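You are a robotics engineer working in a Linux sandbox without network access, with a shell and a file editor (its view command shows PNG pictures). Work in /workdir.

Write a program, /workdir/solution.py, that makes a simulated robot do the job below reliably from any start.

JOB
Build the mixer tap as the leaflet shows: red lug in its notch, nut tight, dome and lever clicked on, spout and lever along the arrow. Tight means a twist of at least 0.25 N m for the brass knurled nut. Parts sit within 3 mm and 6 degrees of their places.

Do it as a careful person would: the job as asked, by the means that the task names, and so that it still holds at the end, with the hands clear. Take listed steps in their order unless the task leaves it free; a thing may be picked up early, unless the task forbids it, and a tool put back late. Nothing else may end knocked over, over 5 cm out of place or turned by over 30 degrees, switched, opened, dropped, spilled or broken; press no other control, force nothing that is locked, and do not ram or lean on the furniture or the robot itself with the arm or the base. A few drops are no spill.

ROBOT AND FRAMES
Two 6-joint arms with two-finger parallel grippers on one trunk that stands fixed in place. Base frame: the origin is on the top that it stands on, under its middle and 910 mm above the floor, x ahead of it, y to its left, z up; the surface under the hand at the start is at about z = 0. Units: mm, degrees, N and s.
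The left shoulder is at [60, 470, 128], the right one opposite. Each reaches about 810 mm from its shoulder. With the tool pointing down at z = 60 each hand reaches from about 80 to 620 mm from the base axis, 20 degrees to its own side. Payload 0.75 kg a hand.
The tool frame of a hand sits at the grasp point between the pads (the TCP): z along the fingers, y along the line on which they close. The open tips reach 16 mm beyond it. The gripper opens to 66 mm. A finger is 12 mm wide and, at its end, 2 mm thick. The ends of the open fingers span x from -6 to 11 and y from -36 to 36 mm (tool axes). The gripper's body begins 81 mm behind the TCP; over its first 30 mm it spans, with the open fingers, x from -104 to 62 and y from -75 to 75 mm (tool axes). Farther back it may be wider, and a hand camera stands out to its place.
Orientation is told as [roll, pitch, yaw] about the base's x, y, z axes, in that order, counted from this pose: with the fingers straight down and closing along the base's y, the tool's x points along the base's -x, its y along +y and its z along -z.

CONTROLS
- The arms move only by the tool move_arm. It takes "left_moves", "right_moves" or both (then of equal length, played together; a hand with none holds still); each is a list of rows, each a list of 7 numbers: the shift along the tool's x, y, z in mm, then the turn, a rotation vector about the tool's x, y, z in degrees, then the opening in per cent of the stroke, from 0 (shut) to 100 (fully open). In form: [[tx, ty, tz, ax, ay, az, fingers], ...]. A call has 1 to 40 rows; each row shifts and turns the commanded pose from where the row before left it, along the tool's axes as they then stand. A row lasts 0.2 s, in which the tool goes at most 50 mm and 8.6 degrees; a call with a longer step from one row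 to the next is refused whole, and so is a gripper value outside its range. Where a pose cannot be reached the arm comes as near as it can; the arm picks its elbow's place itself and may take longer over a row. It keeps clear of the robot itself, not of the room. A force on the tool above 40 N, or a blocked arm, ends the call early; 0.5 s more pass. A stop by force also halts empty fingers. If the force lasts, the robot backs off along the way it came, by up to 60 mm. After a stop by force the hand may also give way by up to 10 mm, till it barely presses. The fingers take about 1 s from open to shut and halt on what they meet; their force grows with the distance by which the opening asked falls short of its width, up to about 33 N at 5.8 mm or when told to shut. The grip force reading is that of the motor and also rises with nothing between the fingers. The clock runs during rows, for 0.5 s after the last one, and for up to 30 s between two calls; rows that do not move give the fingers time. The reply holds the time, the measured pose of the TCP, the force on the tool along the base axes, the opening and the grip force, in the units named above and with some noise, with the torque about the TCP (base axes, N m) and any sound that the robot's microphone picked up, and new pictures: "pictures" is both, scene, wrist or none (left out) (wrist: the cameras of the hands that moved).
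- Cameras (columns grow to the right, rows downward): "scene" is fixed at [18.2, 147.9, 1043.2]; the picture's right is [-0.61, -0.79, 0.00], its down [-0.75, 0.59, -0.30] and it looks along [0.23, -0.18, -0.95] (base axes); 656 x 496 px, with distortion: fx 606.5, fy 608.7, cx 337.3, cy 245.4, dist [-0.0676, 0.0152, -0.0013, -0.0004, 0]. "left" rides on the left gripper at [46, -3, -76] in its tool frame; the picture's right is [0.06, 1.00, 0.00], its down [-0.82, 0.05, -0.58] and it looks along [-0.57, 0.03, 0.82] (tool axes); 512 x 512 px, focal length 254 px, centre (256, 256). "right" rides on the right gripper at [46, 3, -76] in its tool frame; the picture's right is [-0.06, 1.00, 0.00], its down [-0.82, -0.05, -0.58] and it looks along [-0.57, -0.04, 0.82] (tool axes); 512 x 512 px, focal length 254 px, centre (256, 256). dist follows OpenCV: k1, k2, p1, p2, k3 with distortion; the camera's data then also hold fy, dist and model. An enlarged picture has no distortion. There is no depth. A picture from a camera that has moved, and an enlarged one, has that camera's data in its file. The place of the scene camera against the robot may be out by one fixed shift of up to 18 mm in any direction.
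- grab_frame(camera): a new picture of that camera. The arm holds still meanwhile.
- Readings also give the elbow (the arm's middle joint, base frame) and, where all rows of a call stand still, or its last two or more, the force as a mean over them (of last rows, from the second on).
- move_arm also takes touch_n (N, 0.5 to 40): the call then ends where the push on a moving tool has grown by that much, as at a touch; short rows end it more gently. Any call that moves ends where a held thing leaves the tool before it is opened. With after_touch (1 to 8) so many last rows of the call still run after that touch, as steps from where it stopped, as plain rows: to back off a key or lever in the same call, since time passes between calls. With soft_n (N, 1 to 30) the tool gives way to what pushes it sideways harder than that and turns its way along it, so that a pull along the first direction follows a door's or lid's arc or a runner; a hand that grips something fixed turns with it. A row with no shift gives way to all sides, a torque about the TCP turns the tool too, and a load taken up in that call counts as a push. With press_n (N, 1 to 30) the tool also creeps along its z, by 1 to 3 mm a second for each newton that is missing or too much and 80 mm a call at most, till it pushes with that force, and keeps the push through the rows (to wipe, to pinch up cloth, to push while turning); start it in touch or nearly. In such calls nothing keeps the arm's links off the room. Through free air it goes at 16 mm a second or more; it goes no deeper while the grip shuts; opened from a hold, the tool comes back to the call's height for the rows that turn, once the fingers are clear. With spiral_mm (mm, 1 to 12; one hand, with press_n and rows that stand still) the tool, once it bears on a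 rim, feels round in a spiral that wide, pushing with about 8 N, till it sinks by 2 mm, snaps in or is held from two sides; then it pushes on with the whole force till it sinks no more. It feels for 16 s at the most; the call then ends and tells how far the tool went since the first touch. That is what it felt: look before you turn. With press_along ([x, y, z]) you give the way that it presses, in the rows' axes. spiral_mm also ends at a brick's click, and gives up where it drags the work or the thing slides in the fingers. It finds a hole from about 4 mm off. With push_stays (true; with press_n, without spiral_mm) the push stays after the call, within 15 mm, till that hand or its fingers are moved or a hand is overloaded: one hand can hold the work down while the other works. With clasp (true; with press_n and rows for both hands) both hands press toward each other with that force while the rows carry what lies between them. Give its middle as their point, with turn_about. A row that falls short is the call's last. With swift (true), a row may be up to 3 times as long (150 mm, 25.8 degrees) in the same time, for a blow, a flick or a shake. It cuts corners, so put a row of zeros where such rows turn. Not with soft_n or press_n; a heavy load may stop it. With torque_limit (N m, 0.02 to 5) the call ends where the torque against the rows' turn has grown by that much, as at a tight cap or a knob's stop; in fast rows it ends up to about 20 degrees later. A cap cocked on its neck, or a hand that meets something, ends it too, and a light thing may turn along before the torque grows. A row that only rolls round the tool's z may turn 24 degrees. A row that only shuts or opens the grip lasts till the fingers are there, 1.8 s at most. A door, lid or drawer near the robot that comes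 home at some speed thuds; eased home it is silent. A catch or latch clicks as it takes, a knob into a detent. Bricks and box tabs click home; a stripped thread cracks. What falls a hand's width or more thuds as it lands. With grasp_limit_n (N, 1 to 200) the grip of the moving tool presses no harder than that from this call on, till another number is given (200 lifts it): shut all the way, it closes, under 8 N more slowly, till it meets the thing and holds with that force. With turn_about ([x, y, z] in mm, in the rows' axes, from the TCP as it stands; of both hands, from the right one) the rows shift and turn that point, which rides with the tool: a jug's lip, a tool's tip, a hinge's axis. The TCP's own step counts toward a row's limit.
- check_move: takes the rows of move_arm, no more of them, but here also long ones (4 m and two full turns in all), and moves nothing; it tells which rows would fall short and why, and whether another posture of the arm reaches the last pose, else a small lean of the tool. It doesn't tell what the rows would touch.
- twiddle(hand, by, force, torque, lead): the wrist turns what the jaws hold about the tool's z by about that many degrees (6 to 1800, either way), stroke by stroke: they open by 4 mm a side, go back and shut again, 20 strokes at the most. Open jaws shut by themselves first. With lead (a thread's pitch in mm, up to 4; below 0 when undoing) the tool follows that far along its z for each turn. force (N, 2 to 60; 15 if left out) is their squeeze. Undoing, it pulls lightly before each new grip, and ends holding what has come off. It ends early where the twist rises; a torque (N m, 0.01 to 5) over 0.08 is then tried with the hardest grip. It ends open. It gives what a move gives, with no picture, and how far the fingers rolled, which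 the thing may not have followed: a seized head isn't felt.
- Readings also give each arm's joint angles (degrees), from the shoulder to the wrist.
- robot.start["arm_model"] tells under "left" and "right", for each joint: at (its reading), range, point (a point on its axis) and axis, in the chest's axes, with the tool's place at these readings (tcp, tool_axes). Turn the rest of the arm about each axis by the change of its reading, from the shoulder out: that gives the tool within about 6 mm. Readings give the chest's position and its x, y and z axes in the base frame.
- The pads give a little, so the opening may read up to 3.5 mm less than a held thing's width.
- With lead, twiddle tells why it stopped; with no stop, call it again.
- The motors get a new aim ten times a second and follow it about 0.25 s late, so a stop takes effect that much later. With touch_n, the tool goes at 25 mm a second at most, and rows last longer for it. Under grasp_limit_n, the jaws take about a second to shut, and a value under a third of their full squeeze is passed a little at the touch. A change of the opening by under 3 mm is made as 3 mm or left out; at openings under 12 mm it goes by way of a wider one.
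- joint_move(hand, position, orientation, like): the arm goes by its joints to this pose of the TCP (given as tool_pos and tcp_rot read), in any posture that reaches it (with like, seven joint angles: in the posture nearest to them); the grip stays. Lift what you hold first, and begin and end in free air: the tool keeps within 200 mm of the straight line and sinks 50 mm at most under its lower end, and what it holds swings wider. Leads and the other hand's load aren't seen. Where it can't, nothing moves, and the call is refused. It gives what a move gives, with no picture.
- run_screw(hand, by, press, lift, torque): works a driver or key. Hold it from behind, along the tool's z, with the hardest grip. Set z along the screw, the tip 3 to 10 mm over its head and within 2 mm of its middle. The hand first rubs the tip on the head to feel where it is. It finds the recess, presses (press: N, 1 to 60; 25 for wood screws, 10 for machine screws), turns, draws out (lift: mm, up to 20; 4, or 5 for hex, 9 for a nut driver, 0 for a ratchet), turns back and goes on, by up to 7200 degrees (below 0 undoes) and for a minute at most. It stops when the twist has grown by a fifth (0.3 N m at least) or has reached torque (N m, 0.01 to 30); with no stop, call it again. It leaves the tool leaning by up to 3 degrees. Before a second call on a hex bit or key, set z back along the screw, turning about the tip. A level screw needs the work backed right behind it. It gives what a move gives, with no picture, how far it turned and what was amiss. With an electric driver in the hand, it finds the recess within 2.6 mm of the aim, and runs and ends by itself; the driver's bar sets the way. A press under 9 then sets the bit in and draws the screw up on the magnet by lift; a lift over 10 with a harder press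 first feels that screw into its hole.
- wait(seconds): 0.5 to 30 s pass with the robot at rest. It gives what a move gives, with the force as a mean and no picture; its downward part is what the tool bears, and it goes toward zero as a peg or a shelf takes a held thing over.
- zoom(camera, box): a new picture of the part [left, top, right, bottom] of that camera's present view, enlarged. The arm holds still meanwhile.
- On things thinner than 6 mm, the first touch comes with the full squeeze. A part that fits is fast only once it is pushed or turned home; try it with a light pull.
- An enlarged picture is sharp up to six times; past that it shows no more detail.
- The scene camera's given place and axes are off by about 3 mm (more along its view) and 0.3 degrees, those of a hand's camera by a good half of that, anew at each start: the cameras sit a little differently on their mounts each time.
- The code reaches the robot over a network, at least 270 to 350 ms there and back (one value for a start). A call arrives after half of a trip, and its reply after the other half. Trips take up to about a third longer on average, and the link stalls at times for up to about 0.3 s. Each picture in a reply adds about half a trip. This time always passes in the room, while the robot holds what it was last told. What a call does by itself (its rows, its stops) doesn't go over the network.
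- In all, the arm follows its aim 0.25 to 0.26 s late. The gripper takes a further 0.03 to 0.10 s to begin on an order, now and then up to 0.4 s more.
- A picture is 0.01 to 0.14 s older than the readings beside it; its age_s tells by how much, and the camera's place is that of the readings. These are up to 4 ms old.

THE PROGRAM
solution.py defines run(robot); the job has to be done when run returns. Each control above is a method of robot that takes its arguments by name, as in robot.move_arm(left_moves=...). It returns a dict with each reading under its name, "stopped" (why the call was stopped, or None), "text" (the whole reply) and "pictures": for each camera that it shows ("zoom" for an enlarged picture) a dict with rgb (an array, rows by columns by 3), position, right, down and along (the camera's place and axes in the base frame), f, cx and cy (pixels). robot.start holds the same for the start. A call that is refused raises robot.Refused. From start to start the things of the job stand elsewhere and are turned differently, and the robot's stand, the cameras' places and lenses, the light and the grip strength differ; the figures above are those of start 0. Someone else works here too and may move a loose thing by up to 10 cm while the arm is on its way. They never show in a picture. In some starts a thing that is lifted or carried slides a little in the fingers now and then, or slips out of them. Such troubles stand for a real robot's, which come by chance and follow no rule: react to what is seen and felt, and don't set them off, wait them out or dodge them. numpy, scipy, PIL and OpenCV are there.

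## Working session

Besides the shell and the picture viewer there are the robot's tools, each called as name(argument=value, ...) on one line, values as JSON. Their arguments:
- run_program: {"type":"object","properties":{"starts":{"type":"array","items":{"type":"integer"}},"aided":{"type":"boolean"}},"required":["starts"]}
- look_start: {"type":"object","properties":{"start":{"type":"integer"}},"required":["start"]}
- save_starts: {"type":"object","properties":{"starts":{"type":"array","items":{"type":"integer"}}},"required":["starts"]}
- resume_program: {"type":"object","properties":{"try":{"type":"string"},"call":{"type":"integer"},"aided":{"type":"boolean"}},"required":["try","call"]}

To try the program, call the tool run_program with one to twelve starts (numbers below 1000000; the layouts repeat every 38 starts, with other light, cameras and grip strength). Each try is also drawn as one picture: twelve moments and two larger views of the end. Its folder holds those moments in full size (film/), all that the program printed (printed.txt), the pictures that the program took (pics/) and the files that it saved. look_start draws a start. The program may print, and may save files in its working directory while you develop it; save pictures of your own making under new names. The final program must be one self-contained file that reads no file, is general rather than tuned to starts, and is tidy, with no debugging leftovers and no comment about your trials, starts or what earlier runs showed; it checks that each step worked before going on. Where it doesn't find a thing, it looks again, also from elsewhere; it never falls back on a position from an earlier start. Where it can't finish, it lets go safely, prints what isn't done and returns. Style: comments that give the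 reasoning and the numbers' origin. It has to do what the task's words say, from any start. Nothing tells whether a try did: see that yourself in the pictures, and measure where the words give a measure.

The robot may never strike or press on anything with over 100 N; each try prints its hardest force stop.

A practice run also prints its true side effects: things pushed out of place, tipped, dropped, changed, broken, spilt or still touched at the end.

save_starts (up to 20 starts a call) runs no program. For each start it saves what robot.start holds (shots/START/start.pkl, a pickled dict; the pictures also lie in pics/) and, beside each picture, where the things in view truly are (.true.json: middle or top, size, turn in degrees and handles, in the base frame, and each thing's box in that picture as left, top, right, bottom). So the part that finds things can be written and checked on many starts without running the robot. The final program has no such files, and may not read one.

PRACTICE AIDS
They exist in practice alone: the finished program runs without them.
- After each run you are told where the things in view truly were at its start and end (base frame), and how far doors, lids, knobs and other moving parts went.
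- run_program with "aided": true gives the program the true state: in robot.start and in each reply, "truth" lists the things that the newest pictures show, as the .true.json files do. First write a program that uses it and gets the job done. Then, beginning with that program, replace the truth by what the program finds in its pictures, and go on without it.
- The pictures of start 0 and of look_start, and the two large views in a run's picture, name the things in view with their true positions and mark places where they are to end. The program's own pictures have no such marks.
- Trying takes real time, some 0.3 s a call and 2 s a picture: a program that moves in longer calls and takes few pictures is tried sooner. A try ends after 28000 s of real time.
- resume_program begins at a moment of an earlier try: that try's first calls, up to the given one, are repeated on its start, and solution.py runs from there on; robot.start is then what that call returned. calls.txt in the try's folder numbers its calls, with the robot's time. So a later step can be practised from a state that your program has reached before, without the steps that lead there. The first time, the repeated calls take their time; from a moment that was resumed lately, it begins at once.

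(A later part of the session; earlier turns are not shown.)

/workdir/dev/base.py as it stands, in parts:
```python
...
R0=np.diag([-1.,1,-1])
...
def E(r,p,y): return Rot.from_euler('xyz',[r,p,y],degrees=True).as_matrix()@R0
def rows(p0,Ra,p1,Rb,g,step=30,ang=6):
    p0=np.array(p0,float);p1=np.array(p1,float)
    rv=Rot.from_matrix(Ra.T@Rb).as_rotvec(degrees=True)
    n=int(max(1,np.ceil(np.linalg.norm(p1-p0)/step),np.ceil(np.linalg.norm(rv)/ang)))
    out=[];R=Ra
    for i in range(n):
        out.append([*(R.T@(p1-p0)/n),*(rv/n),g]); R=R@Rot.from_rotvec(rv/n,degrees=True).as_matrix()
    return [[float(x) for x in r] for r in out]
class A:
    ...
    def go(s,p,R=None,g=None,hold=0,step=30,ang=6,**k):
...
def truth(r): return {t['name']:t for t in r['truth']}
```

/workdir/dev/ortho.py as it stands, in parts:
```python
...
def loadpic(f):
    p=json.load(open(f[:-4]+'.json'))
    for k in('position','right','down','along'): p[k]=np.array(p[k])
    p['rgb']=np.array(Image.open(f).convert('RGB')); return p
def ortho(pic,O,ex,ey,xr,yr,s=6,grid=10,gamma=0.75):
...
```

View /workdir/v/a.png

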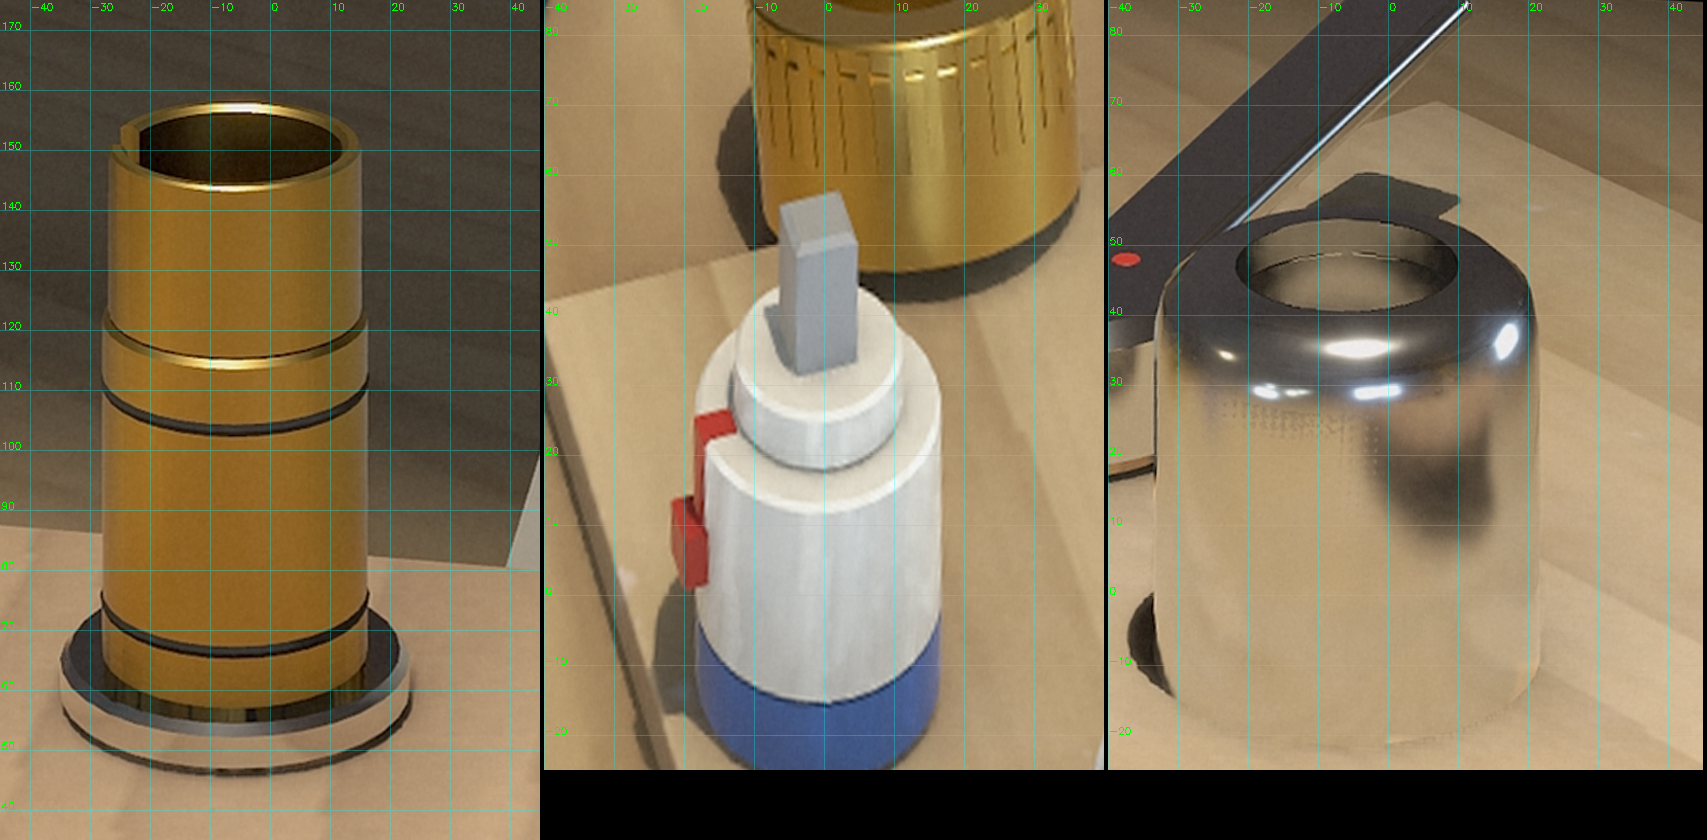

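View /workdir/v/b.png

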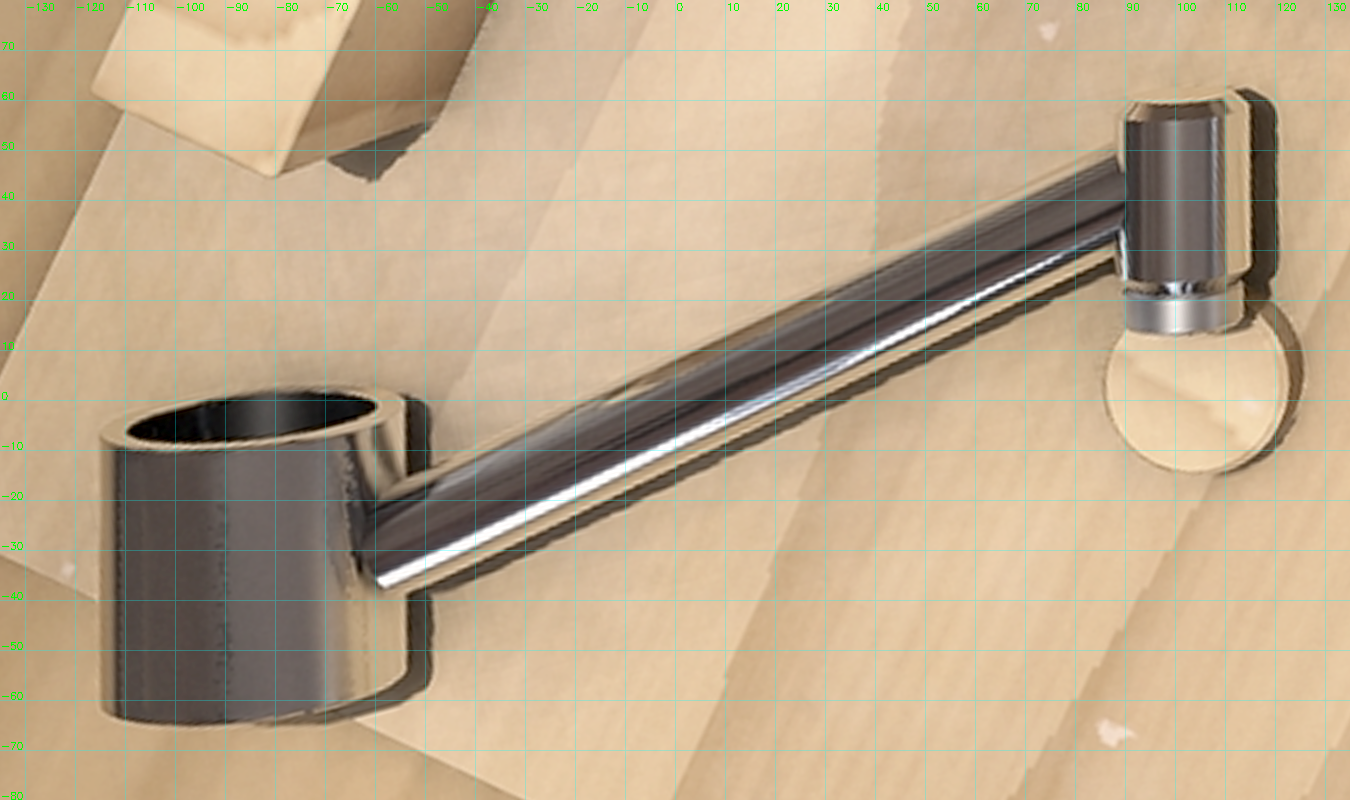

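```bash
cd /workdir && cat dev/base.py > solution.py; cat >> solution.py <<'E'
CAM={'left':(np.array([46,-3,-76.]),np.array([-0.57,0.03,0.82])),'right':(np.array([46,3,-76.]),np.array([-0.57,-0.04,0.82]))}
def run(robot):
    A.show=lambda s:None
    arms={'left':A(robot,'left'),'right':A(robot,'right')}
    T=truth(robot.start)
    t=T['tap body block'];c=np.array(t['centre']);a=np.radians(t['yaw'])
    body=c+[-60*np.cos(a),-60*np.sin(a),0]
    rng=np.random.default_rng(1)
    out=[]
    for h,sg in(('left',1),('right',-1)):
        arms[h].go([330,sg*480,300],R0)
    for h,sg in(('left',1),('right',-1)):
        M=arms[h]
        M.go([260,sg*200,300],R0)
        yaws=np.r_[np.linspace(-20,-170,8),np.linspace(-150,60,12)]*sg
        for k,yaw in enumerate(yaws):
            for tr in range(30):
                R=Rot.from_euler('z',yaw,degrees=True).as_matrix()@E(rng.uniform(-25,25),rng.uniform(-25,25),0)
                ray=R@np.array([-np.sin(np.radians(13)),0,np.cos(np.radians(13))])
                cam=(body+c)/2+[0,0,-10]-ray*rng.uniform(260,340)
                p=cam-R@CAM[h][0]
                if p[2]<215 or p[0]<130 or p[0]>400: continue
                rw=rows(M.p,M.R,p,R,100)
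                if len(rw)<40 and robot.check_move(**{h+'_moves':rw})['text'].startswith('every'): break
            else: continue
            r=M.go(p,R,hold=2,pictures='wrist')
            out.append((h,{k:v for k,v in r.items() if k not in('pictures','text','truth')},r['pictures'][h]))
        M.go([260,sg*200,300],R0)
        M.go([330,sg*480,300],R0)
    pickle.dump((T,robot.start['arm_model'],out),open('views.pkl','wb'))
    print(len(out))
E
```

```text
(no output)
```

run_program(starts=[0,2,23], aided=true)

```text
start 0: the program ran to its end; ended at 153 s after 123 calls; force stops 0; side effects: none; picture: runs/007_start0/film.png
truly, at the start (base frame, mm): tap body block middle [226.0, -31.0, 84.0], turned -19.0 degrees; tap cartridge middle [195.0, 138.0, 42.0], turned -85.0 degrees; swivel spout middle [295.0, -255.0, 34.0], turned 154.0 degrees; brass knurled nut middle [258.0, 241.0, 23.0], turned 177.0 degrees; chrome dome cover middle [295.0, 152.0, 36.0], turned 71.0 degrees; tap lever middle [344.0, 345.0, 28.0], turned 91.0 degrees; tap parts board middle [289.0, -15.0, 40.0], turned -91.0 degrees; tap leaflet middle [612.0, -30.0, 133.0], turned -98.0 degrees
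truly, at the end (base frame, mm): tap body block middle [226.0, -31.0, 84.0], turned -19.0 degrees; tap cartridge middle [195.0, 138.0, 42.0], turned -85.0 degrees; swivel spout middle [295.0, -255.0, 34.0], turned 154.0 degrees; brass knurled nut middle [258.0, 241.0, 23.0], turned 177.0 degrees; chrome dome cover middle [295.0, 152.0, 36.0], turned 71.0 degrees; tap lever middle [344.0, 345.0, 28.0], turned 91.0 degrees
40

start 2: the program ran to its end; ended at 161 s after 160 calls; force stops 0; side effects: none; picture: runs/007_start2/film.png
truly, at the start (base frame, mm): tap body block middle [311.0, -44.0, 84.0], turned 130.0 degrees; tap cartridge middle [137.0, 216.0, 42.0], turned 67.0 degrees; swivel spout middle [315.0, -331.0, 25.0], turned -67.0 degrees; brass knurled nut middle [272.0, 260.0, 23.0], turned -61.0 degrees; chrome dome cover middle [321.0, 180.0, 36.0], turned -168.0 degrees; tap lever middle [388.0, 283.0, 28.0], turned 156.0 degrees; tap parts board middle [285.0, -31.0, 40.0], turned -87.0 degrees; tap leaflet middle [587.0, 4.0, 133.0], turned -95.0 degrees
truly, at the end (base frame, mm): tap body block middle [311.0, -44.0, 84.0], turned 130.0 degrees; tap cartridge middle [137.0, 216.0, 42.0], turned 67.0 degrees; swivel spout middle [315.0, -331.0, 25.0], turned -67.0 degrees; brass knurled nut middle [272.0, 260.0, 23.0], turned -61.0 degrees; chrome dome cover middle [321.0, 180.0, 36.0], turned -168.0 degrees; tap lever middle [388.0, 283.0, 28.0], turned 156.0 degrees
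40

start 23: the program ran to its end; ended at 154 s after 129 calls; force stops 0; side effects: none; picture: runs/007_start23/film.png
truly, at the start (base frame, mm): tap body block middle [292.0, -2.0, 84.0], turned -176.0 degrees; tap cartridge middle [167.0, 163.0, 42.0], turned -90.0 degrees; swivel spout middle [296.0, -246.0, 30.0], turned 74.0 degrees; brass knurled nut middle [288.0, 287.0, 23.0], turned 59.0 degrees; chrome dome cover middle [251.0, 153.0, 36.0], turned 126.0 degrees; tap lever middle [392.0, 213.0, 28.0], turned -93.0 degrees; tap parts board middle [308.0, 2.0, 40.0], turned -90.0 degrees; tap leaflet middle [596.0, 54.0, 133.0], turned -96.0 degrees
truly, at the end (base frame, mm): tap body block middle [292.0, -2.0, 84.0], turned -176.0 degrees; tap cartridge middle [167.0, 163.0, 42.0], turned -90.0 degrees; swivel spout middle [296.0, -246.0, 30.0], turned 74.0 degrees; brass knurled nut middle [288.0, 287.0, 23.0], turned 59.0 degrees; chrome dome cover middle [251.0, 153.0, 36.0], turned 126.0 degrees; tap lever middle [392.0, 213.0, 28.0], turned -93.0 degrees
40
```

```bash
mkdir -p /workdir/src && cd /workdir && cat > src/a_geo.py <<'E'
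import cv2
import numpy as np
from scipy.spatial.transform import Rotation

# ---------------------------------------------------------------------------------------------
# Poses: 4 x 4 matrices, millimetres and degrees
# ---------------------------------------------------------------------------------------------
X, Y, Z = np.eye(3)


def unit(v):
    v = np.asarray(v, float)
    return v / np.maximum(np.linalg.norm(v, axis=-1, keepdims=True), 1e-12)


def frame(origin=(0, 0, 0), axes=None):
    pose = np.eye(4)
    pose[:3, 3] = origin
    if axes is not None:
        pose[:3, :3] = axes
    return pose


def shift(x=0.0, y=0.0, z=0.0):
    return frame((x, y, z))


def turn(axis, degrees=1.0):
    """Turn about an axis through the origin; the axis's length scales the angle."""
    return frame(axes=Rotation.from_rotvec(np.multiply(axis, degrees), degrees=True).as_matrix())


def inv(pose):
    return frame(-pose[:3, :3].T @ pose[:3, 3], pose[:3, :3].T)


def carry(pose, points):
    return np.asarray(points, float) @ pose[:3, :3].T + pose[:3, 3]


def rotvec(pose):
    return Rotation.from_matrix(pose[:3, :3]).as_rotvec(degrees=True)


def twist(six):
    """Pose of a shift (first three numbers) and a rotation vector (last three)."""
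    return frame(six[:3]) @ turn(six[3:])


def untwist(pose):
    return np.r_[pose[:3, 3], rotvec(pose)]


def wrap(degrees):
    return (degrees + 180.0) % 360.0 - 180.0


def bearing(v):
    return np.degrees(np.arctan2(v[1], v[0]))


def heading(degrees):
    return np.array([np.cos(np.radians(degrees)), np.sin(np.radians(degrees)), 0.0])


def angle_between(a, b):
    return np.degrees(np.arccos(np.clip(unit(a) @ unit(b), -1, 1)))


def frame_zx(origin, z, x):
    """Frame with this z axis whose x axis comes as near to the given one as it can."""
    z = unit(z)
    y = unit(np.cross(z, x))
    return frame(origin, np.column_stack([np.cross(y, z), y, z]))


E
cat > src/b_shape.py <<'E'
# ---------------------------------------------------------------------------------------------
# Shapes: they tell which edges a camera sees, and which lines of sight they block
# ---------------------------------------------------------------------------------------------
SKIN = 0.3  # solids are thinned by this much, so that they do not hide their own edges


def _span(start, along, low, high):
    """Stretch of t in which start + t * along lies between low and high."""
    along = np.where(np.abs(along) < 1e-9, 1e-9, along)
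    a, b = (low - start) / along, (high - start) / along
    return np.minimum(a, b), np.maximum(a, b)


def _span_round(start, along, radius):
    """Stretch of t in which the line lies within the radius of the z axis."""
    a = np.maximum((along[:, :2] ** 2).sum(1), 1e-12)
    b = (start[:, :2] * along[:, :2]).sum(1)
    disc = b * b - a * ((start[:, :2] ** 2).sum(1) - radius ** 2)
    root = np.sqrt(np.maximum(disc, 0))
    return np.where(disc > 0, (-b - root) / a, 9.0), np.where(disc > 0, (-b + root) / a, -9.0)


def _line(a, b, step):
    n = max(1, int(round(np.linalg.norm(b - a) / step)))
    return a + np.outer((np.arange(n) + 0.5) / n, b - a), np.tile(unit(b - a), (n, 1))


class Lathe:
    """Body of revolution about z. The outer and inner walls are rows of (radius, z, weight)
    from the foot up; the weight tells how surely the crease at that place shows in a picture."""

    def __init__(self, outer, inner=(), at=None, outline=1.0):
        self.at = np.eye(4) if at is None else at
        self.outline = outline
        outer, inner = np.array(outer, float), np.array(inner, float).reshape(-1, 3)
        if not len(inner):
            inner = np.array([(0, outer[0, 1], 0), (0, outer[-1, 1], 0)])
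        self.walls = len(outer) - 1
        self.loop = np.vstack([outer, inner[::-1]])
        run = np.roll(self.loop[:, :2], -1, 0) - self.loop[:, :2]
        self.normals = unit(np.column_stack([run[:, 1], -run[:, 0]]))
        levels = np.unique(self.loop[:, 1])
        self.rings = []
        for low, high in zip(levels, levels[1:]):
            ends = [low + 1e-3, high - 1e-3]
            self.rings.append((low + SKIN, high - SKIN,
                               np.interp(ends, inner[:, 1], inner[:, 0], 0, 0).max(),
                               np.interp(ends, outer[:, 1], outer[:, 0]).min()))

    def edges(self, eye, step):
        for i, (r, z, weight) in enumerate(self.loop):
            if r == 0:
                continue
            n = max(12, int(2 * np.pi * r / step))
            phi = (np.arange(n) + 0.5) * 2 * np.pi / n
            out = np.column_stack([np.cos(phi), np.sin(phi), np.zeros(n)])
            points = r * out + z * Z
            before, after = (((nr * out + nz * Z) * (eye - points)).sum(1) > 0
                             for nr, nz in self.normals[[i - 1, i]])
            weights = np.where(before & after, weight,
                               np.where(before | after, max(weight, self.outline / 2), 0))
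            yield points, np.cross(Z, out), weights
            nr, nz = self.normals[i]
            if i < self.walls and nr > 0.1:
                graze = (nr * r + nz * (z - eye[2])) / (nr * max(np.hypot(*eye[:2]), 1e-6))
                r2, z2 = self.loop[i + 1, :2]
                if abs(graze) < 1 and abs(z2 - z) > step / 2:
                    for sign in (1, -1):
                        side = heading(bearing(eye) + sign * np.degrees(np.arccos(graze)))
                        points, tangents = _line(r * side + z * Z, r2 * side + z2 * Z, step)
                        yield points, tangents, np.full(len(points), self.outline)

    def hides(self, points, eye):
        along = eye - points
        hidden = np.zeros(len(points), bool)
        for low, high, bore, radius in self.rings:
            if high > low:
                a, b = _span(points[:, 2], along[:, 2], low, high)
                c, d = _span_round(points, along, radius - SKIN)
                a, b = np.maximum(np.maximum(a, c), 0), np.minimum(np.minimum(b, d), 1)
                c, d = _span_round(points, along, bore + SKIN if bore else 0)
                hidden |= (a < b) & ((a < c) | (b > d))
        return hidden


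class Box:
    """Box between two corners."""

    def __init__(self, low, high, weight=1.0, at=None):
        self.at = np.eye(4) if at is None else at
        self.corners, self.weight = np.array([low, high], float), weight

    def edges(self, eye, step):
        facing = np.array([eye < self.corners[0], eye > self.corners[1]])
        for k in range(3):
            i, j = (k + 1) % 3, (k + 2) % 3
            for si, sj in ((0, 0), (0, 1), (1, 0), (1, 1)):
                if facing[si, i] or facing[sj, j]:
                    ends = self.corners.copy()
                    ends[:, i], ends[:, j] = self.corners[si, i], self.corners[sj, j]
                    points, tangents = _line(*ends, step)
                    crease = facing[si, i] and facing[sj, j]
                    yield points, tangents, np.full(len(points), self.weight * (1 - 0.3 * crease))

    def hides(self, points, eye):
        a, b = _span(points, eye - points, self.corners[0] + SKIN, self.corners[1] - SKIN)
        return np.maximum(a.max(1), 0) < np.minimum(b.min(1), 1)


class Paint:
    """Outline of a flat mark in the plane z = 0, seen from above that plane."""

    def __init__(self, corners, at=None, weight=1.0):
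        self.at = np.eye(4) if at is None else at
        self.corners, self.weight = np.c_[corners, np.zeros(len(corners))], weight

    def edges(self, eye, step):
        if eye[2] > 0:
            for a, b in zip(self.corners, np.roll(self.corners, -1, 0)):
                points, tangents = _line(a, b, step)
                yield points, tangents, np.full(len(points), self.weight)

    def hides(self, points, eye):
        return np.zeros(len(points), bool)


def hidden_by(shapes, points, eye):
    hidden = np.zeros(len(points), bool)
    for shape in shapes:
        back = inv(shape.at)
        hidden |= shape.hides(carry(back, points), carry(back, eye))
    return hidden


def seen_edges(shapes, eye, step):
    """Points on the edges that are seen from the eye, their tangents and weights."""
    found = [(carry(shape.at, p), t @ shape.at[:3, :3].T, w) for shape in shapes
             for p, t, w in shape.edges(carry(inv(shape.at), eye), step)]
    points, tangents, weights = (np.concatenate(part) for part in zip(*found))
    keep = weights > 0
    keep[keep] = ~hidden_by(shapes, points[keep], eye)
    return points[keep], tangents[keep], weights[keep]


E
cat > src/c_fit.py <<'E'
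# ---------------------------------------------------------------------------------------------
# Pictures, and fitting a shape's edges to them
# ---------------------------------------------------------------------------------------------
def sample(image, pixels):
    """Image values at pixel coordinates; a pixel's middle is half a unit from its corner."""
    at = (pixels - 0.5).astype(np.float32)
    return cv2.remap(image, at[..., 0], at[..., 1], cv2.INTER_LINEAR,
                     borderMode=cv2.BORDER_REPLICATE)


class View:
    """A pinhole picture. pose is the camera's (x right, y down, z ahead); free marks the pixels
    that the fingers do not cover."""

    def __init__(self, picture, pose=None):
        self.rgb, self.f = picture["rgb"], float(picture["f"])
        self.centre = np.array([picture["cx"], picture["cy"]], float)
        self.size = np.array(self.rgb.shape[1::-1])
        self.pose = pose if pose is not None else frame_zx(
            picture["position"], picture["along"], picture["right"])
        self.free = np.ones(self.rgb.shape[:2], np.uint8)
        self.slopes = {}

    def project(self, points):
        local = carry(inv(self.pose), points)
        return self.centre + self.f * local[..., :2] / np.maximum(local[..., 2:], 1.0)

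    def rays(self, pixels):
        flat = (np.asarray(pixels, float) - self.centre) / self.f
        return np.concatenate([flat, np.ones_like(flat[..., :1])], -1) @ self.pose[:3, :3].T

    def on_level(self, pixels, z):
        rays = self.rays(pixels)
        return self.pose[:3, 3] + rays * (z - self.pose[2, 3]) / np.minimum(rays[..., 2:], -1e-3)

    def shows(self, pixels):
        at = np.clip(pixels, 0, self.size - 1).astype(int)
        inside = ((pixels > 2) & (pixels < self.size - 2)).all(-1)
        return inside & (self.free[at[..., 1], at[..., 0]] > 0)

    def slope(self, blur):
        """Gradients of the logarithm of each colour: alike in light and in shadow. The 25 grey
        levels added keep the grain of dark places small."""
        if blur not in self.slopes:
            smooth = cv2.GaussianBlur(np.log(self.rgb.astype(np.float32) + 25), (0, 0), blur)
            self.slopes[blur] = [cv2.Sobel(smooth, -1, k, 1 - k, scale=2.5 * blur / 8)
                                 for k in (1, 0)]
        return self.slopes[blur]

    def edge_evidence(self, pixels, normals, blur):
        """0 to 1: how clearly an edge runs across these normals. The steps in the wood's grain
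        are about 0.02 to 0.05 in the logarithm, those at a part's rim mostly over 0.15."""
        gx, gy = (sample(g, pixels) for g in self.slope(blur))
        nx, ny = normals[..., :1], normals[..., 1:]
        across, along = (np.sqrt((g ** 2).mean(-1)) for g in (gx * nx + gy * ny, gx * ny - gy * nx))
        step = np.maximum(across - 1.5 * along, 0)
        return step, step ** 2 / (step ** 2 + 0.09 ** 2)


class Fit:
    """A fitted pose, the share of the expected edges that was found (score), the length of the
    edges in view (seen, mm) and the covariance of a shift and turn in the shape's own axes."""

    def __init__(self, pose, score=0.0, seen=0.0, cov=None):
        self.pose, self.score, self.seen = pose, score, seen
        self.cov = np.eye(6) * 1e4 if cov is None else cov


def _search_lines(shapes, pose, view, reach, step, others):
    """Edges that lie within reach (mm) to either side of the shape's edges. Gives their offsets
    (mm) and strengths, each line's weight, and how a twist of the pose moves it."""
    camera = inv(pose) @ view.pose
    eye = camera[:3, 3]
    points, tangents, weights = seen_edges(shapes, eye, step)
    placed = carry(pose, points)
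    pixels = view.project(placed)
    keep = view.shows(pixels) & ((points - eye) @ camera[:3, 2] > 20)
    for other, where in others:
        keep &= ~hidden_by(other, carry(inv(where), placed), carry(inv(where), view.pose[:3, 3]))
    if keep.sum() < 4:
        return None
    points, tangents, weights, pixels = points[keep], tangents[keep], weights[keep], pixels[keep]
    across = np.cross(unit(points - eye), tangents)
    weights = weights * np.linalg.norm(across, axis=1)
    across = unit(across)
    in_picture = across @ camera[:3, :2]
    scale = view.f / ((points - eye) @ camera[:3, 2]) / np.linalg.norm(in_picture, axis=1)
    normals = unit(in_picture)
    wide = max(reach * np.median(scale), 2.5)
    blur = 0.9 if wide < 14 else 1.6 if wide < 40 else 2.8
    gap = blur * 0.7
    offsets = np.arange(-np.ceil(wide / gap) - 1, np.ceil(wide / gap) + 2) * gap
    spots = pixels[:, None] + offsets[:, None] * normals[:, None]
    size, evidence = view.edge_evidence(spots, normals[:, None], blur)
    left, mid, right = size[:, :-2], size[:, 1:-1], size[:, 2:]
    strength = evidence[:, 1:-1] * ((mid > left) & (mid >= right) & view.shows(spots[:, 1:-1]))
    peak = offsets[1:-1] + gap * np.clip(
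        (right - left) / np.maximum(2 * (2 * mid - left - right), 1e-6), -0.5, 0.5)
    best = np.argsort(-strength, 1)[:, :5]
    moves = np.hstack([across, np.radians(np.cross(points, across))])
    return (np.take_along_axis(peak, best, 1) / scale[:, None],
            np.take_along_axis(strength, best, 1), weights, moves, 1 / scale)


def fit_shape(shapes, views, start, spread, reach=6.0, step=2.0, others=(), prior=None,
              guesses=24):
    """Fit the pose of the shapes to the views, from a start that is up to reach (mm) off.

    spread is the doubt in the prior pose (the start, if none is given): six standard deviations
    or a covariance, in the shape's axes. others are (shapes, pose) that may stand in the way.
    Each search line keeps several edges; many guesses settle among them, the best one goes on."""
    cov = np.diag(np.square(spread, dtype=float)) if np.ndim(spread) == 1 else spread
    firm = np.linalg.inv(cov)
    prior = start if prior is None else prior
    random = np.random.default_rng(0)
    pose, result = start, Fit(start)
    reaches = [reach]
    while reaches[-1] > 1.0:
        reaches.append(reaches[-1] / 2.2)
    for reach in reaches + reaches[-1:]:
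        lines = [_search_lines(shapes, pose, view, reach, step, others) for view in views]
        lines = [found for found in lines if found is not None]
        if not lines:
            return Fit(pose)
        offset, strength, weight, moves, pixel = (np.concatenate(part) for part in zip(*lines))
        # Errors are shared along an edge, so about 12 mm of it count as one measurement.
        weight = weight * step / 12.0
        pull = untwist(inv(pose) @ prior)
        loose = firm + (moves.T * weight) @ moves / weight.sum() * 6 / (reach * 0.6) ** 2
        trials = random.multivariate_normal(np.zeros(6), np.linalg.inv(loose),
                                            guesses if reach > 1.0 else 1)
        trials[0] = 0
        for blur in np.geomspace(reach / 3, reach / 8, 6):
            sigma = np.hypot(np.hypot(blur, 0.12), 0.45 * pixel)
            miss = offset - (trials @ moves.T)[..., None]
            like = strength * np.exp(-0.5 * (miss / sigma[:, None]) ** 2)
            total = like.sum(-1)
            trust = weight / sigma ** 2 / (total + 0.3)
            normal = (moves.T * (trust * total)[:, None]) @ moves + firm
            push = (trust * (like * miss).sum(-1)) @ moves + (pull - trials) @ firm
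            merit = (np.log(np.minimum(total, 1) + 0.3) @ weight
                     - 0.5 * (((trials - pull) @ firm) * (trials - pull)).sum(1))
            trials = trials + np.linalg.solve(normal, push[..., None])[..., 0]
        best = np.argmax(merit)
        pose = pose @ twist(trials[best])
        result = Fit(pose, like[best].max(-1) @ weight / weight.sum(), 12.0 * weight.sum(),
                     np.linalg.inv(normal[best]))
    return result


E
cat > dev/dv.py <<'E'
import sys,json,pickle,glob,time
for _f in sorted(glob.glob('/workdir/src/[a-y]_*.py')): exec(compile(open(_f).read(),_f,'exec'))
from PIL import Image
np.set_printoptions(precision=2,suppress=True,linewidth=170)
def loadpic(f):
    p=json.load(open(f[:-4]+'.json'))
    for k in('position','right','down','along'): p[k]=np.array(p[k])
    p['rgb']=np.array(Image.open(f).convert('RGB')); return p
def overlay(view,items,s=1,step=1.0,gamma=.75,text=None,crop=None):
    im=(255*(view.rgb/255.)**gamma).astype(np.uint8)
    im=cv2.resize(im,None,fx=s,fy=s,interpolation=cv2.INTER_CUBIC)
    cols=[(0,255,0),(255,0,255),(0,255,255),(255,255,0),(255,0,0),(80,80,255)]
    allu=[]
    for k,(sh,T) in enumerate(items):
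        P,D,w=seen_edges(sh,carry(inv(T),view.pose[:3,3]),step)
        u=view.project(carry(T,P));u=u[view.shows(u)]*s;allu.append(u)
        for x,y in u.astype(int): im[y,x]=cols[k%6]
    if crop is not None and len(np.vstack(allu)):
        u=np.vstack(allu);c=(u.min(0)+u.max(0))/2;h=int(max(u.max(0)-u.min(0))/2+20)
        im=np.pad(im,((h,h),(h,h),(0,0)))[int(c[1]):int(c[1])+2*h,int(c[0]):int(c[0])+2*h]
        im=cv2.resize(im,(crop,crop),interpolation=cv2.INTER_AREA)
    im=np.ascontiguousarray(im)
    if text: cv2.putText(im,text,(3,14),0,.5,(0,255,0),1)
    return im
def grid(ims,cols,out):
    h=max(i.shape[0] for i in ims);w=max(i.shape[1] for i in ims)
    W=np.zeros((h*((len(ims)+cols-1)//cols),w*min(cols,len(ims)),3),np.uint8)
    for k,i in enumerate(ims): W[h*(k//cols):h*(k//cols)+i.shape[0],w*(k%cols):w*(k%cols)+i.shape[1]]=i
    Image.fromarray(W).save('/workdir/v/'+out+'.png')
E
python3 - <<'E'
exec(open('/workdir/dev/dv.py').read())
sys.path.insert(0,'/workdir/dev')
import ortho as O
Z5=pickle.load(open('/workdir/runs/006_start5/zooms.pkl','rb'))
Z3=pickle.load(open('/workdir/runs/006_start3/zooms.pkl','rb'))
Z19=pickle.load(open('/workdir/runs/006_start19/zooms.pkl','rb'))
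Z12=pickle.load(open('/workdir/runs/006_start12/zooms.pkl','rb'))
p,t=Z3['swivel spout'];a=Z3['tap body block'][1]['yaw']
ims=[O.ortho(p,[202,-11,65],heading(a),heading(a+90),(0,140),(-100,-10),5)]
p,t=Z3['tap lever']
ims.append(O.ortho(p,[340,247,33],heading(-93),heading(-3),(-75,75),(-45,45),5))
p,t=Z19['tap lever']
ims.append(O.ortho(p,[440,337,9],heading(-32),Z,(-75,75),(-45,45),5))
p,t=Z5['brass knurled nut']
ims.append(O.side(p,[227,360,22],(-50,50),(-45,35),6))
grid(ims,2,'a')
E
```

```text
(no output)
```

View /workdir/v/a.png

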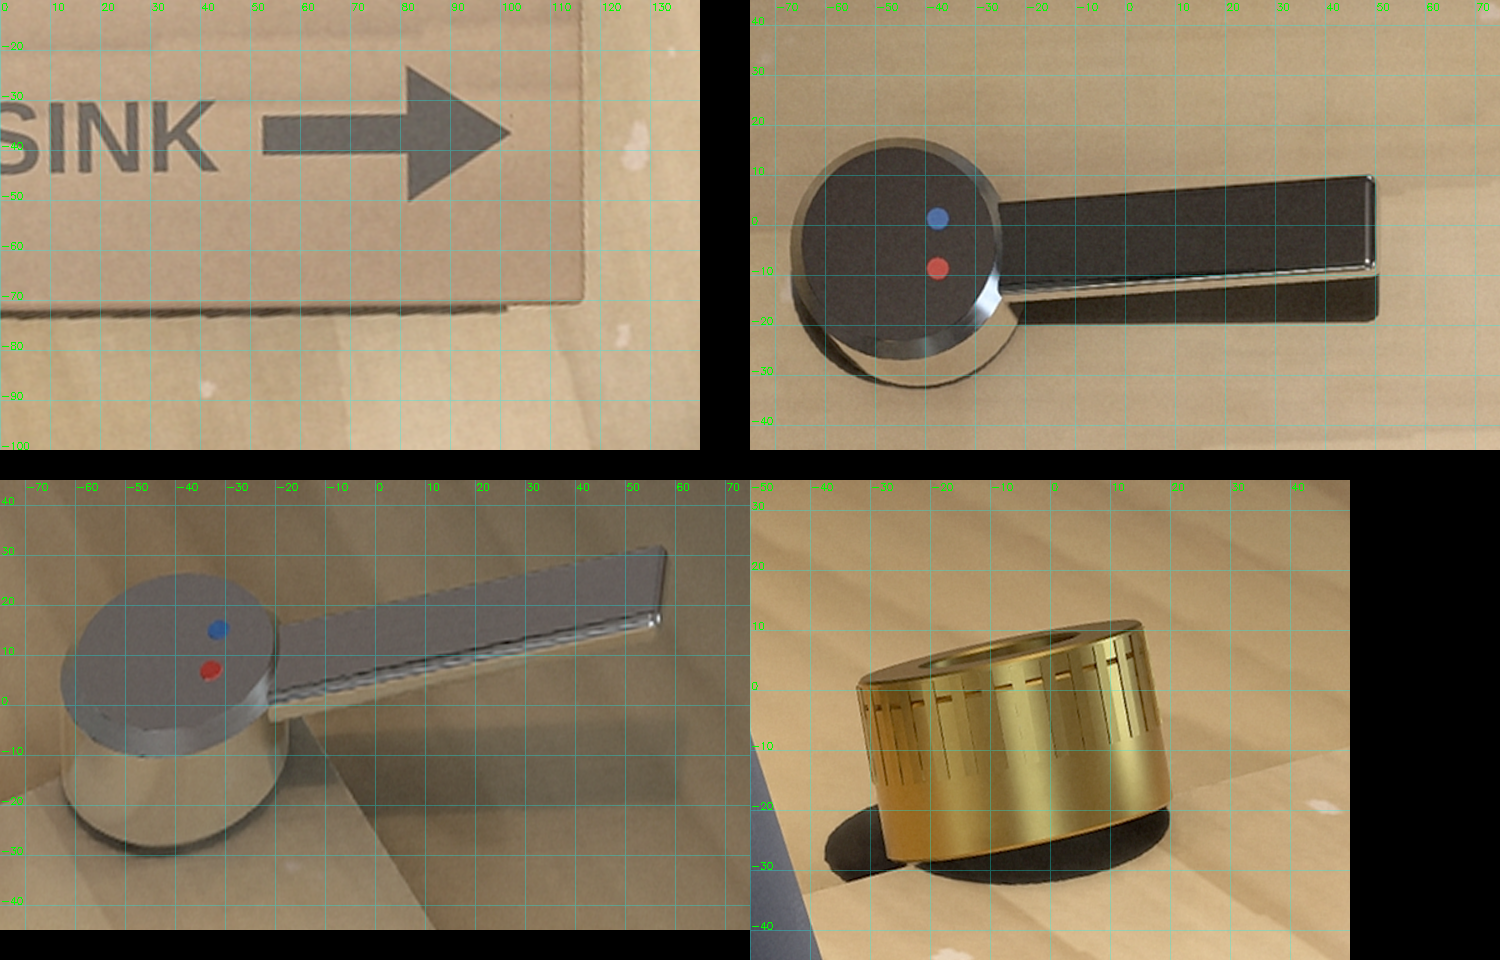

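```bash
cd /workdir && cat > dev/geom.py <<'E'
exec(open('/workdir/dev/dv.py').read())
def block(g):
    by=g['by']
    return [Box((-g['back'],-80,-g['slab']),(240-g['back'],80,0)),
        Paint([(g['a0'],by-g['aw']),(g['a1'],by-g['aw']),(g['a1'],by-g['ah']),(g['a2'],by),(g['a1'],by+g['ah']),(g['a1'],by+g['aw']),(g['a0'],by+g['aw'])]),
        Lathe([(g['rf'],0,.5),(g['rf'],g['zf0'],.7),(g['rf1'],g['zf'],.5),(g['r1'],g['zf']+.01,.5),(g['r1'],g['o1'],.8),(g['r1'],g['o2'],.8),(g['r1'],g['zs'],.3),(g['r2'],g['zs']+1,.5),(g['r2'],g['top']-.8,.7),(g['r2']-.8,g['top'],.3)],
              [(0,g['floor'],0),(g['rb'],g['floor']+.01,.5),(g['rb'],g['top'],1)])]
G=dict(back=60,slab=36,by=-46,a0=116,a1=145,a2=166,aw=4,ah=14,rf=29,zf0=6,rf1=27.5,zf=8,r1=22,o1=17,o2=54,zs=64,r2=21,top=94,floor=64,rb=18)
def joint_fit(make,g,free,groups,reach=2.0,step=1.5,iters=6,spread=(3,3,3,2,2,2),sig=.25):
    """groups: list of [views, pose]; refines g[free] and poses"""
    for it in range(iters):
        sh=make(g);H=np.eye(len(free))/3.**2;b=np.zeros(len(free));sc=[]
        per=[make({**g,k:g[k]+1e-4}) for k in free]
        def raw(sh,eye):
            f=[(carry(s.at,p),t@s.at[:3,:3].T,w) for s in sh for p,t,w in s.edges(carry(inv(s.at),eye),step)]
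            return [np.concatenate(x) for x in zip(*f)]
        for gr in groups:
            F=fit_shape(sh,gr[0],gr[1],spread,reach=reach,step=step,guesses=8);gr[1]=F.pose;sc.append(F.score)
            J=[];W=[];Rz=[]
            for v in gr[0]:
                L=_search_lines(sh,F.pose,v,reach,step,())
                if L is None: continue
                eye=carry(inv(F.pose),v.pose[:3,3])
                P,D,w=raw(sh,eye)
                keep=w>0;keep[keep]=~hidden_by(sh,P[keep],eye)
                cam=inv(F.pose)@v.pose
                keep&=v.shows(v.project(carry(F.pose,P)))&((P-eye)@cam[:3,2]>20)
                off,st,wt,mv,px=L
                Jg=[]
                for q in per:
                    P2=raw(q,eye)[0]
                    Jg.append(((P2-P)[keep]*mv[:,:3]).sum(1)/1e-4 if P2.shape==P.shape else np.zeros(keep.sum()))
                s=np.hypot(max(sig,reach/2*0.6**it),.45*px)
                like=st*np.exp(-.5*(off/s[:,None])**2);tot=like.sum(1)
                J.append(np.c_[mv,np.array(Jg).T]);W.append(wt*tot/(tot+.3)/s**2*step/12);Rz.append((like*off).sum(1)/(tot+1e-9))
            if not J: continue
            J=np.vstack(J);W=np.concatenate(W);Rz=np.concatenate(Rz)
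            A=(J.T*W)@J;c=(J.T*W)@Rz;A[:6,:6]+=np.diag(1/np.square(spread,dtype=float))
            K=A[6:,:6]@np.linalg.inv(A[:6,:6]);H+=A[6:,6:]-K@A[:6,6:];b+=c[6:]-K@c[:6]
        d=np.linalg.solve(H,b)
        for k,x in zip(free,d): g[k]+=1.3*x
    print('score',np.round(np.percentile(sc,[5,50,95]),2),{k:(round(float(g[k]),2),round(float(s),2)) for k,s in zip(free,np.sqrt(np.diag(np.linalg.inv(H))))})
E
python3 - <<'E'
exec(open('/workdir/dev/geom.py').read())
T,am,out=pickle.load(open('/workdir/runs/007_start2/views.pkl','rb'))
t=T['tap body block'];B=frame((*t['centre'][:2],65))@turn(Z,t['yaw'])@shift(-60)
ims=[]
for h,r,p in out[::5]:
    v=View(p);t0=time.time()
    # camera turns about a point near the wrist
    A=inv(B)@v.pose
    Ad=np.zeros((6,6));Ad[:3,:3]=Ad[3:,3:]=A[:3,:3];Ad[:3,3:]=np.radians(np.cross(A[:3,3],A[:3,:3].T).T)
    cov=Ad@np.diag(np.square([8,8,8,4,4,4.]))@Ad.T
    F=fit_shape(block(G),[v],B,cov,reach=35,step=4,guesses=200)
    print(h,round(F.score,2),untwist(inv(v.pose)@B@inv(F.pose)@v.pose),round(time.time()-t0,2))
    ims.append(overlay(v,[(block(G),F.pose),(block(G)[:1],B)],step=3))
grid(ims,4,'a')
E
```

```text
left 0.36 [-4.45 -7.56 -5.05 -4.25 -2.76  2.12] 0.31
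left 0.39 [-2.74  1.88  3.7  -0.7   0.72  5.41] 0.33
left 0.34 [-5.44  9.01  5.61 -1.38  0.8   5.39] 0.28
left 0.37 [-0.97 -0.33 -1.23 -2.55 -3.15  2.32] 0.3
right 0.33 [ 5.88 -4.62  0.48 -1.28 -0.36  0.84] 0.32
right 0.46 [ 0.89  3.14  2.88 -0.02 -0.89  0.21] 0.36
right 0.37 [ 1.9   2.65  3.29 -0.23 -1.03  0.17] 0.38
right 0.4 [ 4.13 -4.27  1.11 -1.24 -0.27  0.87] 0.32
```

View /workdir/v/a.png

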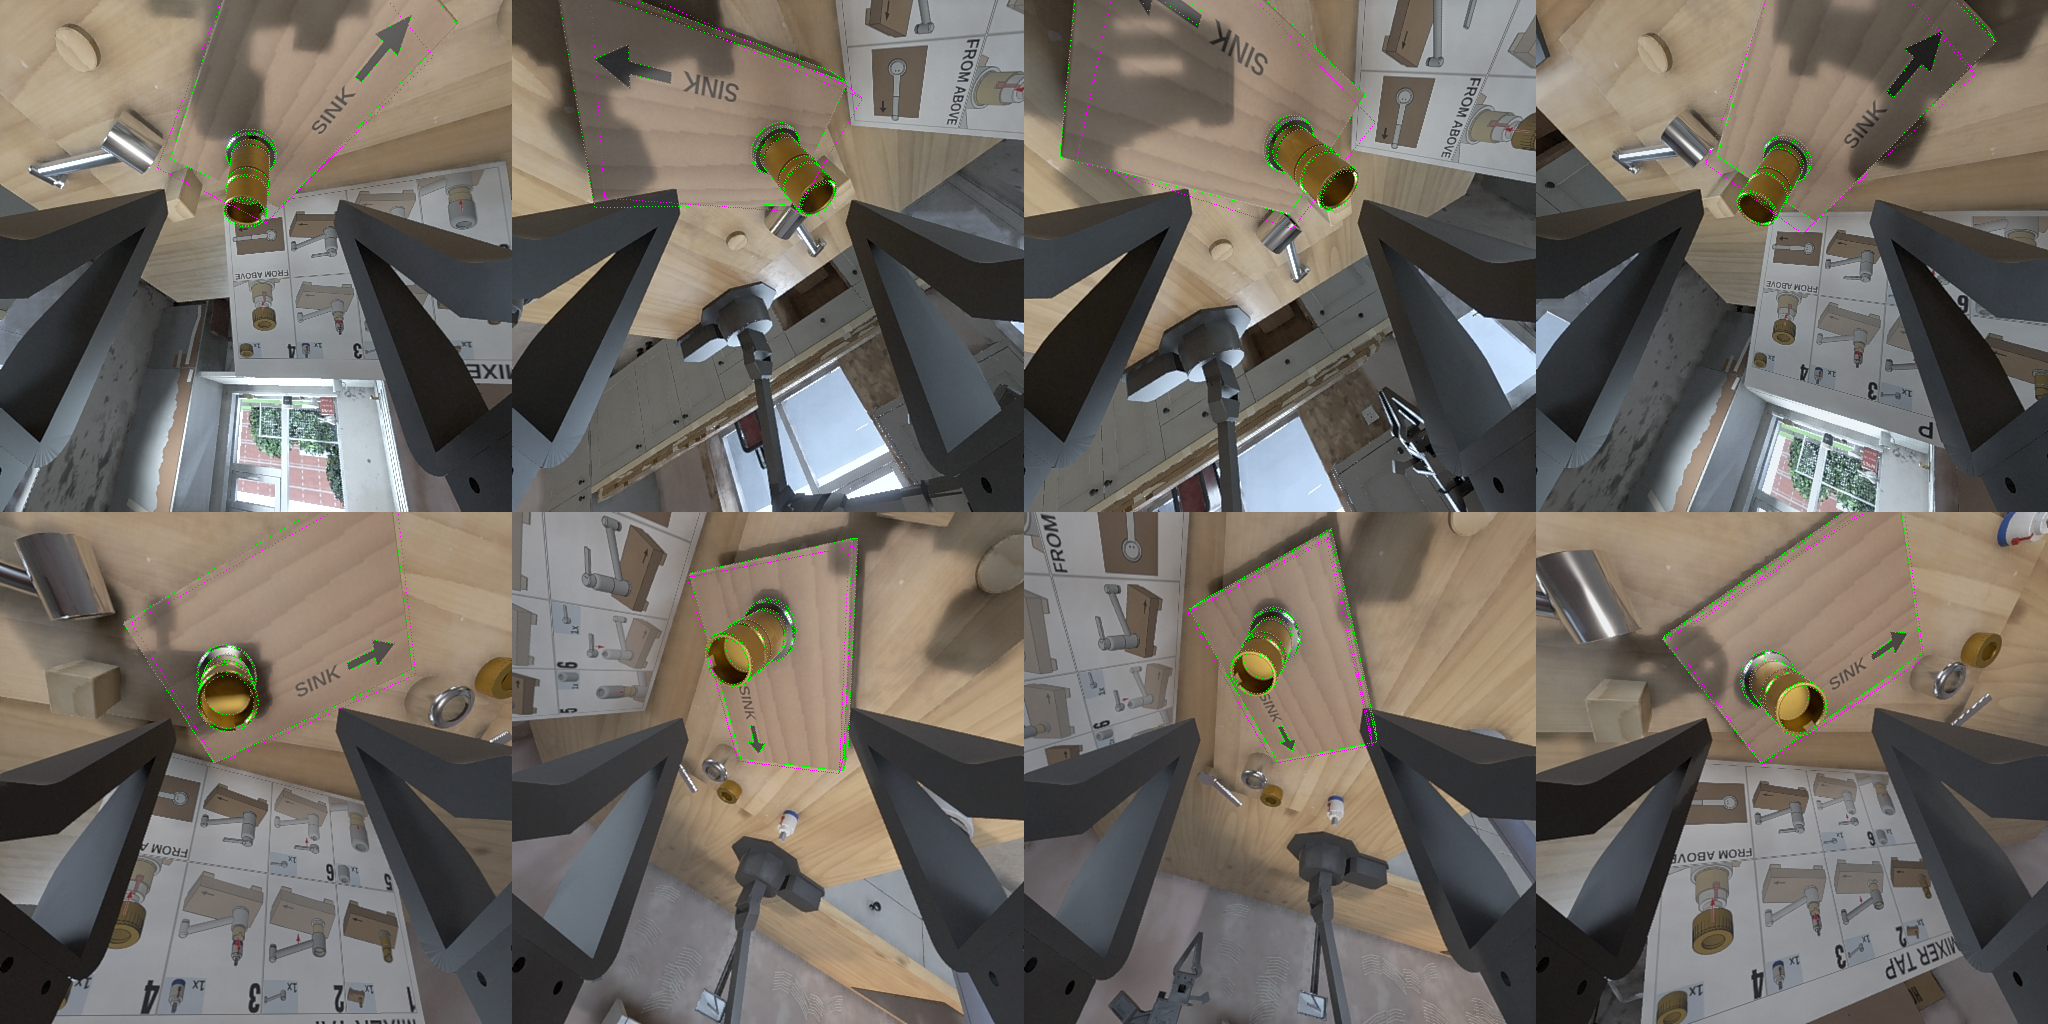

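```bash
cd /workdir && cat >> dev/geom.py <<'E'
def mask_open(v,h):
    L=np.array([(0,212),(178,185),(184,222),(68,475),(30,512),(0,512)]);R=np.array([(512,248),(340,195),(335,228),(440,475),(480,512),(512,512)])
    if h=='right': L,R=[512,0]+R*[-1,1],[512,0]+L*[-1,1]
    for p in(L,R): cv2.fillPoly(v.free,[p.astype(np.int32)],0)
    return v
def camcov(B,v,s=(8,8,8,4,4,4.)):
    A=inv(B)@v.pose
    Ad=np.zeros((6,6));Ad[:3,:3]=Ad[3:,3:]=A[:3,:3];Ad[:3,3:]=np.radians(np.cross(A[:3,3],A[:3,:3].T).T)
    return Ad@np.diag(np.square(s))@Ad.T
E
python3 - <<'E'
exec(open('/workdir/dev/geom.py').read())
groups=[];meta=[]
for s in(0,2,23):
    T,am,out=pickle.load(open(f'/workdir/runs/007_start{s}/views.pkl','rb'))
    t=T['tap body block'];B=frame((*t['centre'][:2],65))@turn(Z,t['yaw'])@shift(-60)
    for h,r,p in out:
        v=mask_open(View(p),h)
        F=fit_shape(block(G),[v],B,camcov(B,v),reach=35,step=4,guesses=200)
        groups.append([[v],F.pose]);meta.append((s,h,r,v.pose,B,am));v.slopes={}
zs=[]
for s in(5,12,3,19):
    p,t=pickle.load(open(f'/workdir/runs/006_start{s}/zooms.pkl','rb'))['tap body block']
    B=frame((*t['centre'][:2],65))@turn(Z,t['yaw'])@shift(-60);v=View(p)
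    F=fit_shape(block(G),[v],B,(12,12,12,.5,.5,1),reach=20,step=2,guesses=200);zs.append([[v],F.pose])
joint_fit(block,G,list(G),groups[::2]+zs*4,reach=2.5,step=2,spread=(9,9,9,5,5,5))
res=[]
for gr,m in zip(groups,meta):
    F=fit_shape(block(G),gr[0],gr[1],(9,9,9,5,5,5),reach=3,step=2);res.append(m+(F.pose,F.score,F.cov));gr[0][0].slopes={}
pickle.dump((G,res),open('/workdir/dev/blockfits.pkl','wb'))
grid([overlay(z[0][0],[(block(G),z[1])]) for z in zs[:3]],3,'a')
E
```

```text
score [0.32 0.39 0.56] {'back': (60.13, 0.04), 'slab': (36.64, 0.15), 'by': (-45.37, 0.05), 'a0': (115.55, 0.12), 'a1': (144.87, 0.09), 'a2': (165.35, 0.22), 'aw': (3.72, 0.04), 'ah': (13.68, 0.14), 'rf': (28.73, 0.03), 'zf0': (6.78, 0.08), 'rf1': (27.47, 0.04), 'zf': (8.84, 0.08), 'r1': (22.0, 0.02), 'o1': (18.88, 0.09), 'o2': (54.96, 0.09), 'zs': (63.82, 0.1), 'r2': (20.63, 0.02), 'top': (92.84, 0.08), 'floor': (65.0, 0.14), 'rb': (18.54, 0.03)}
```

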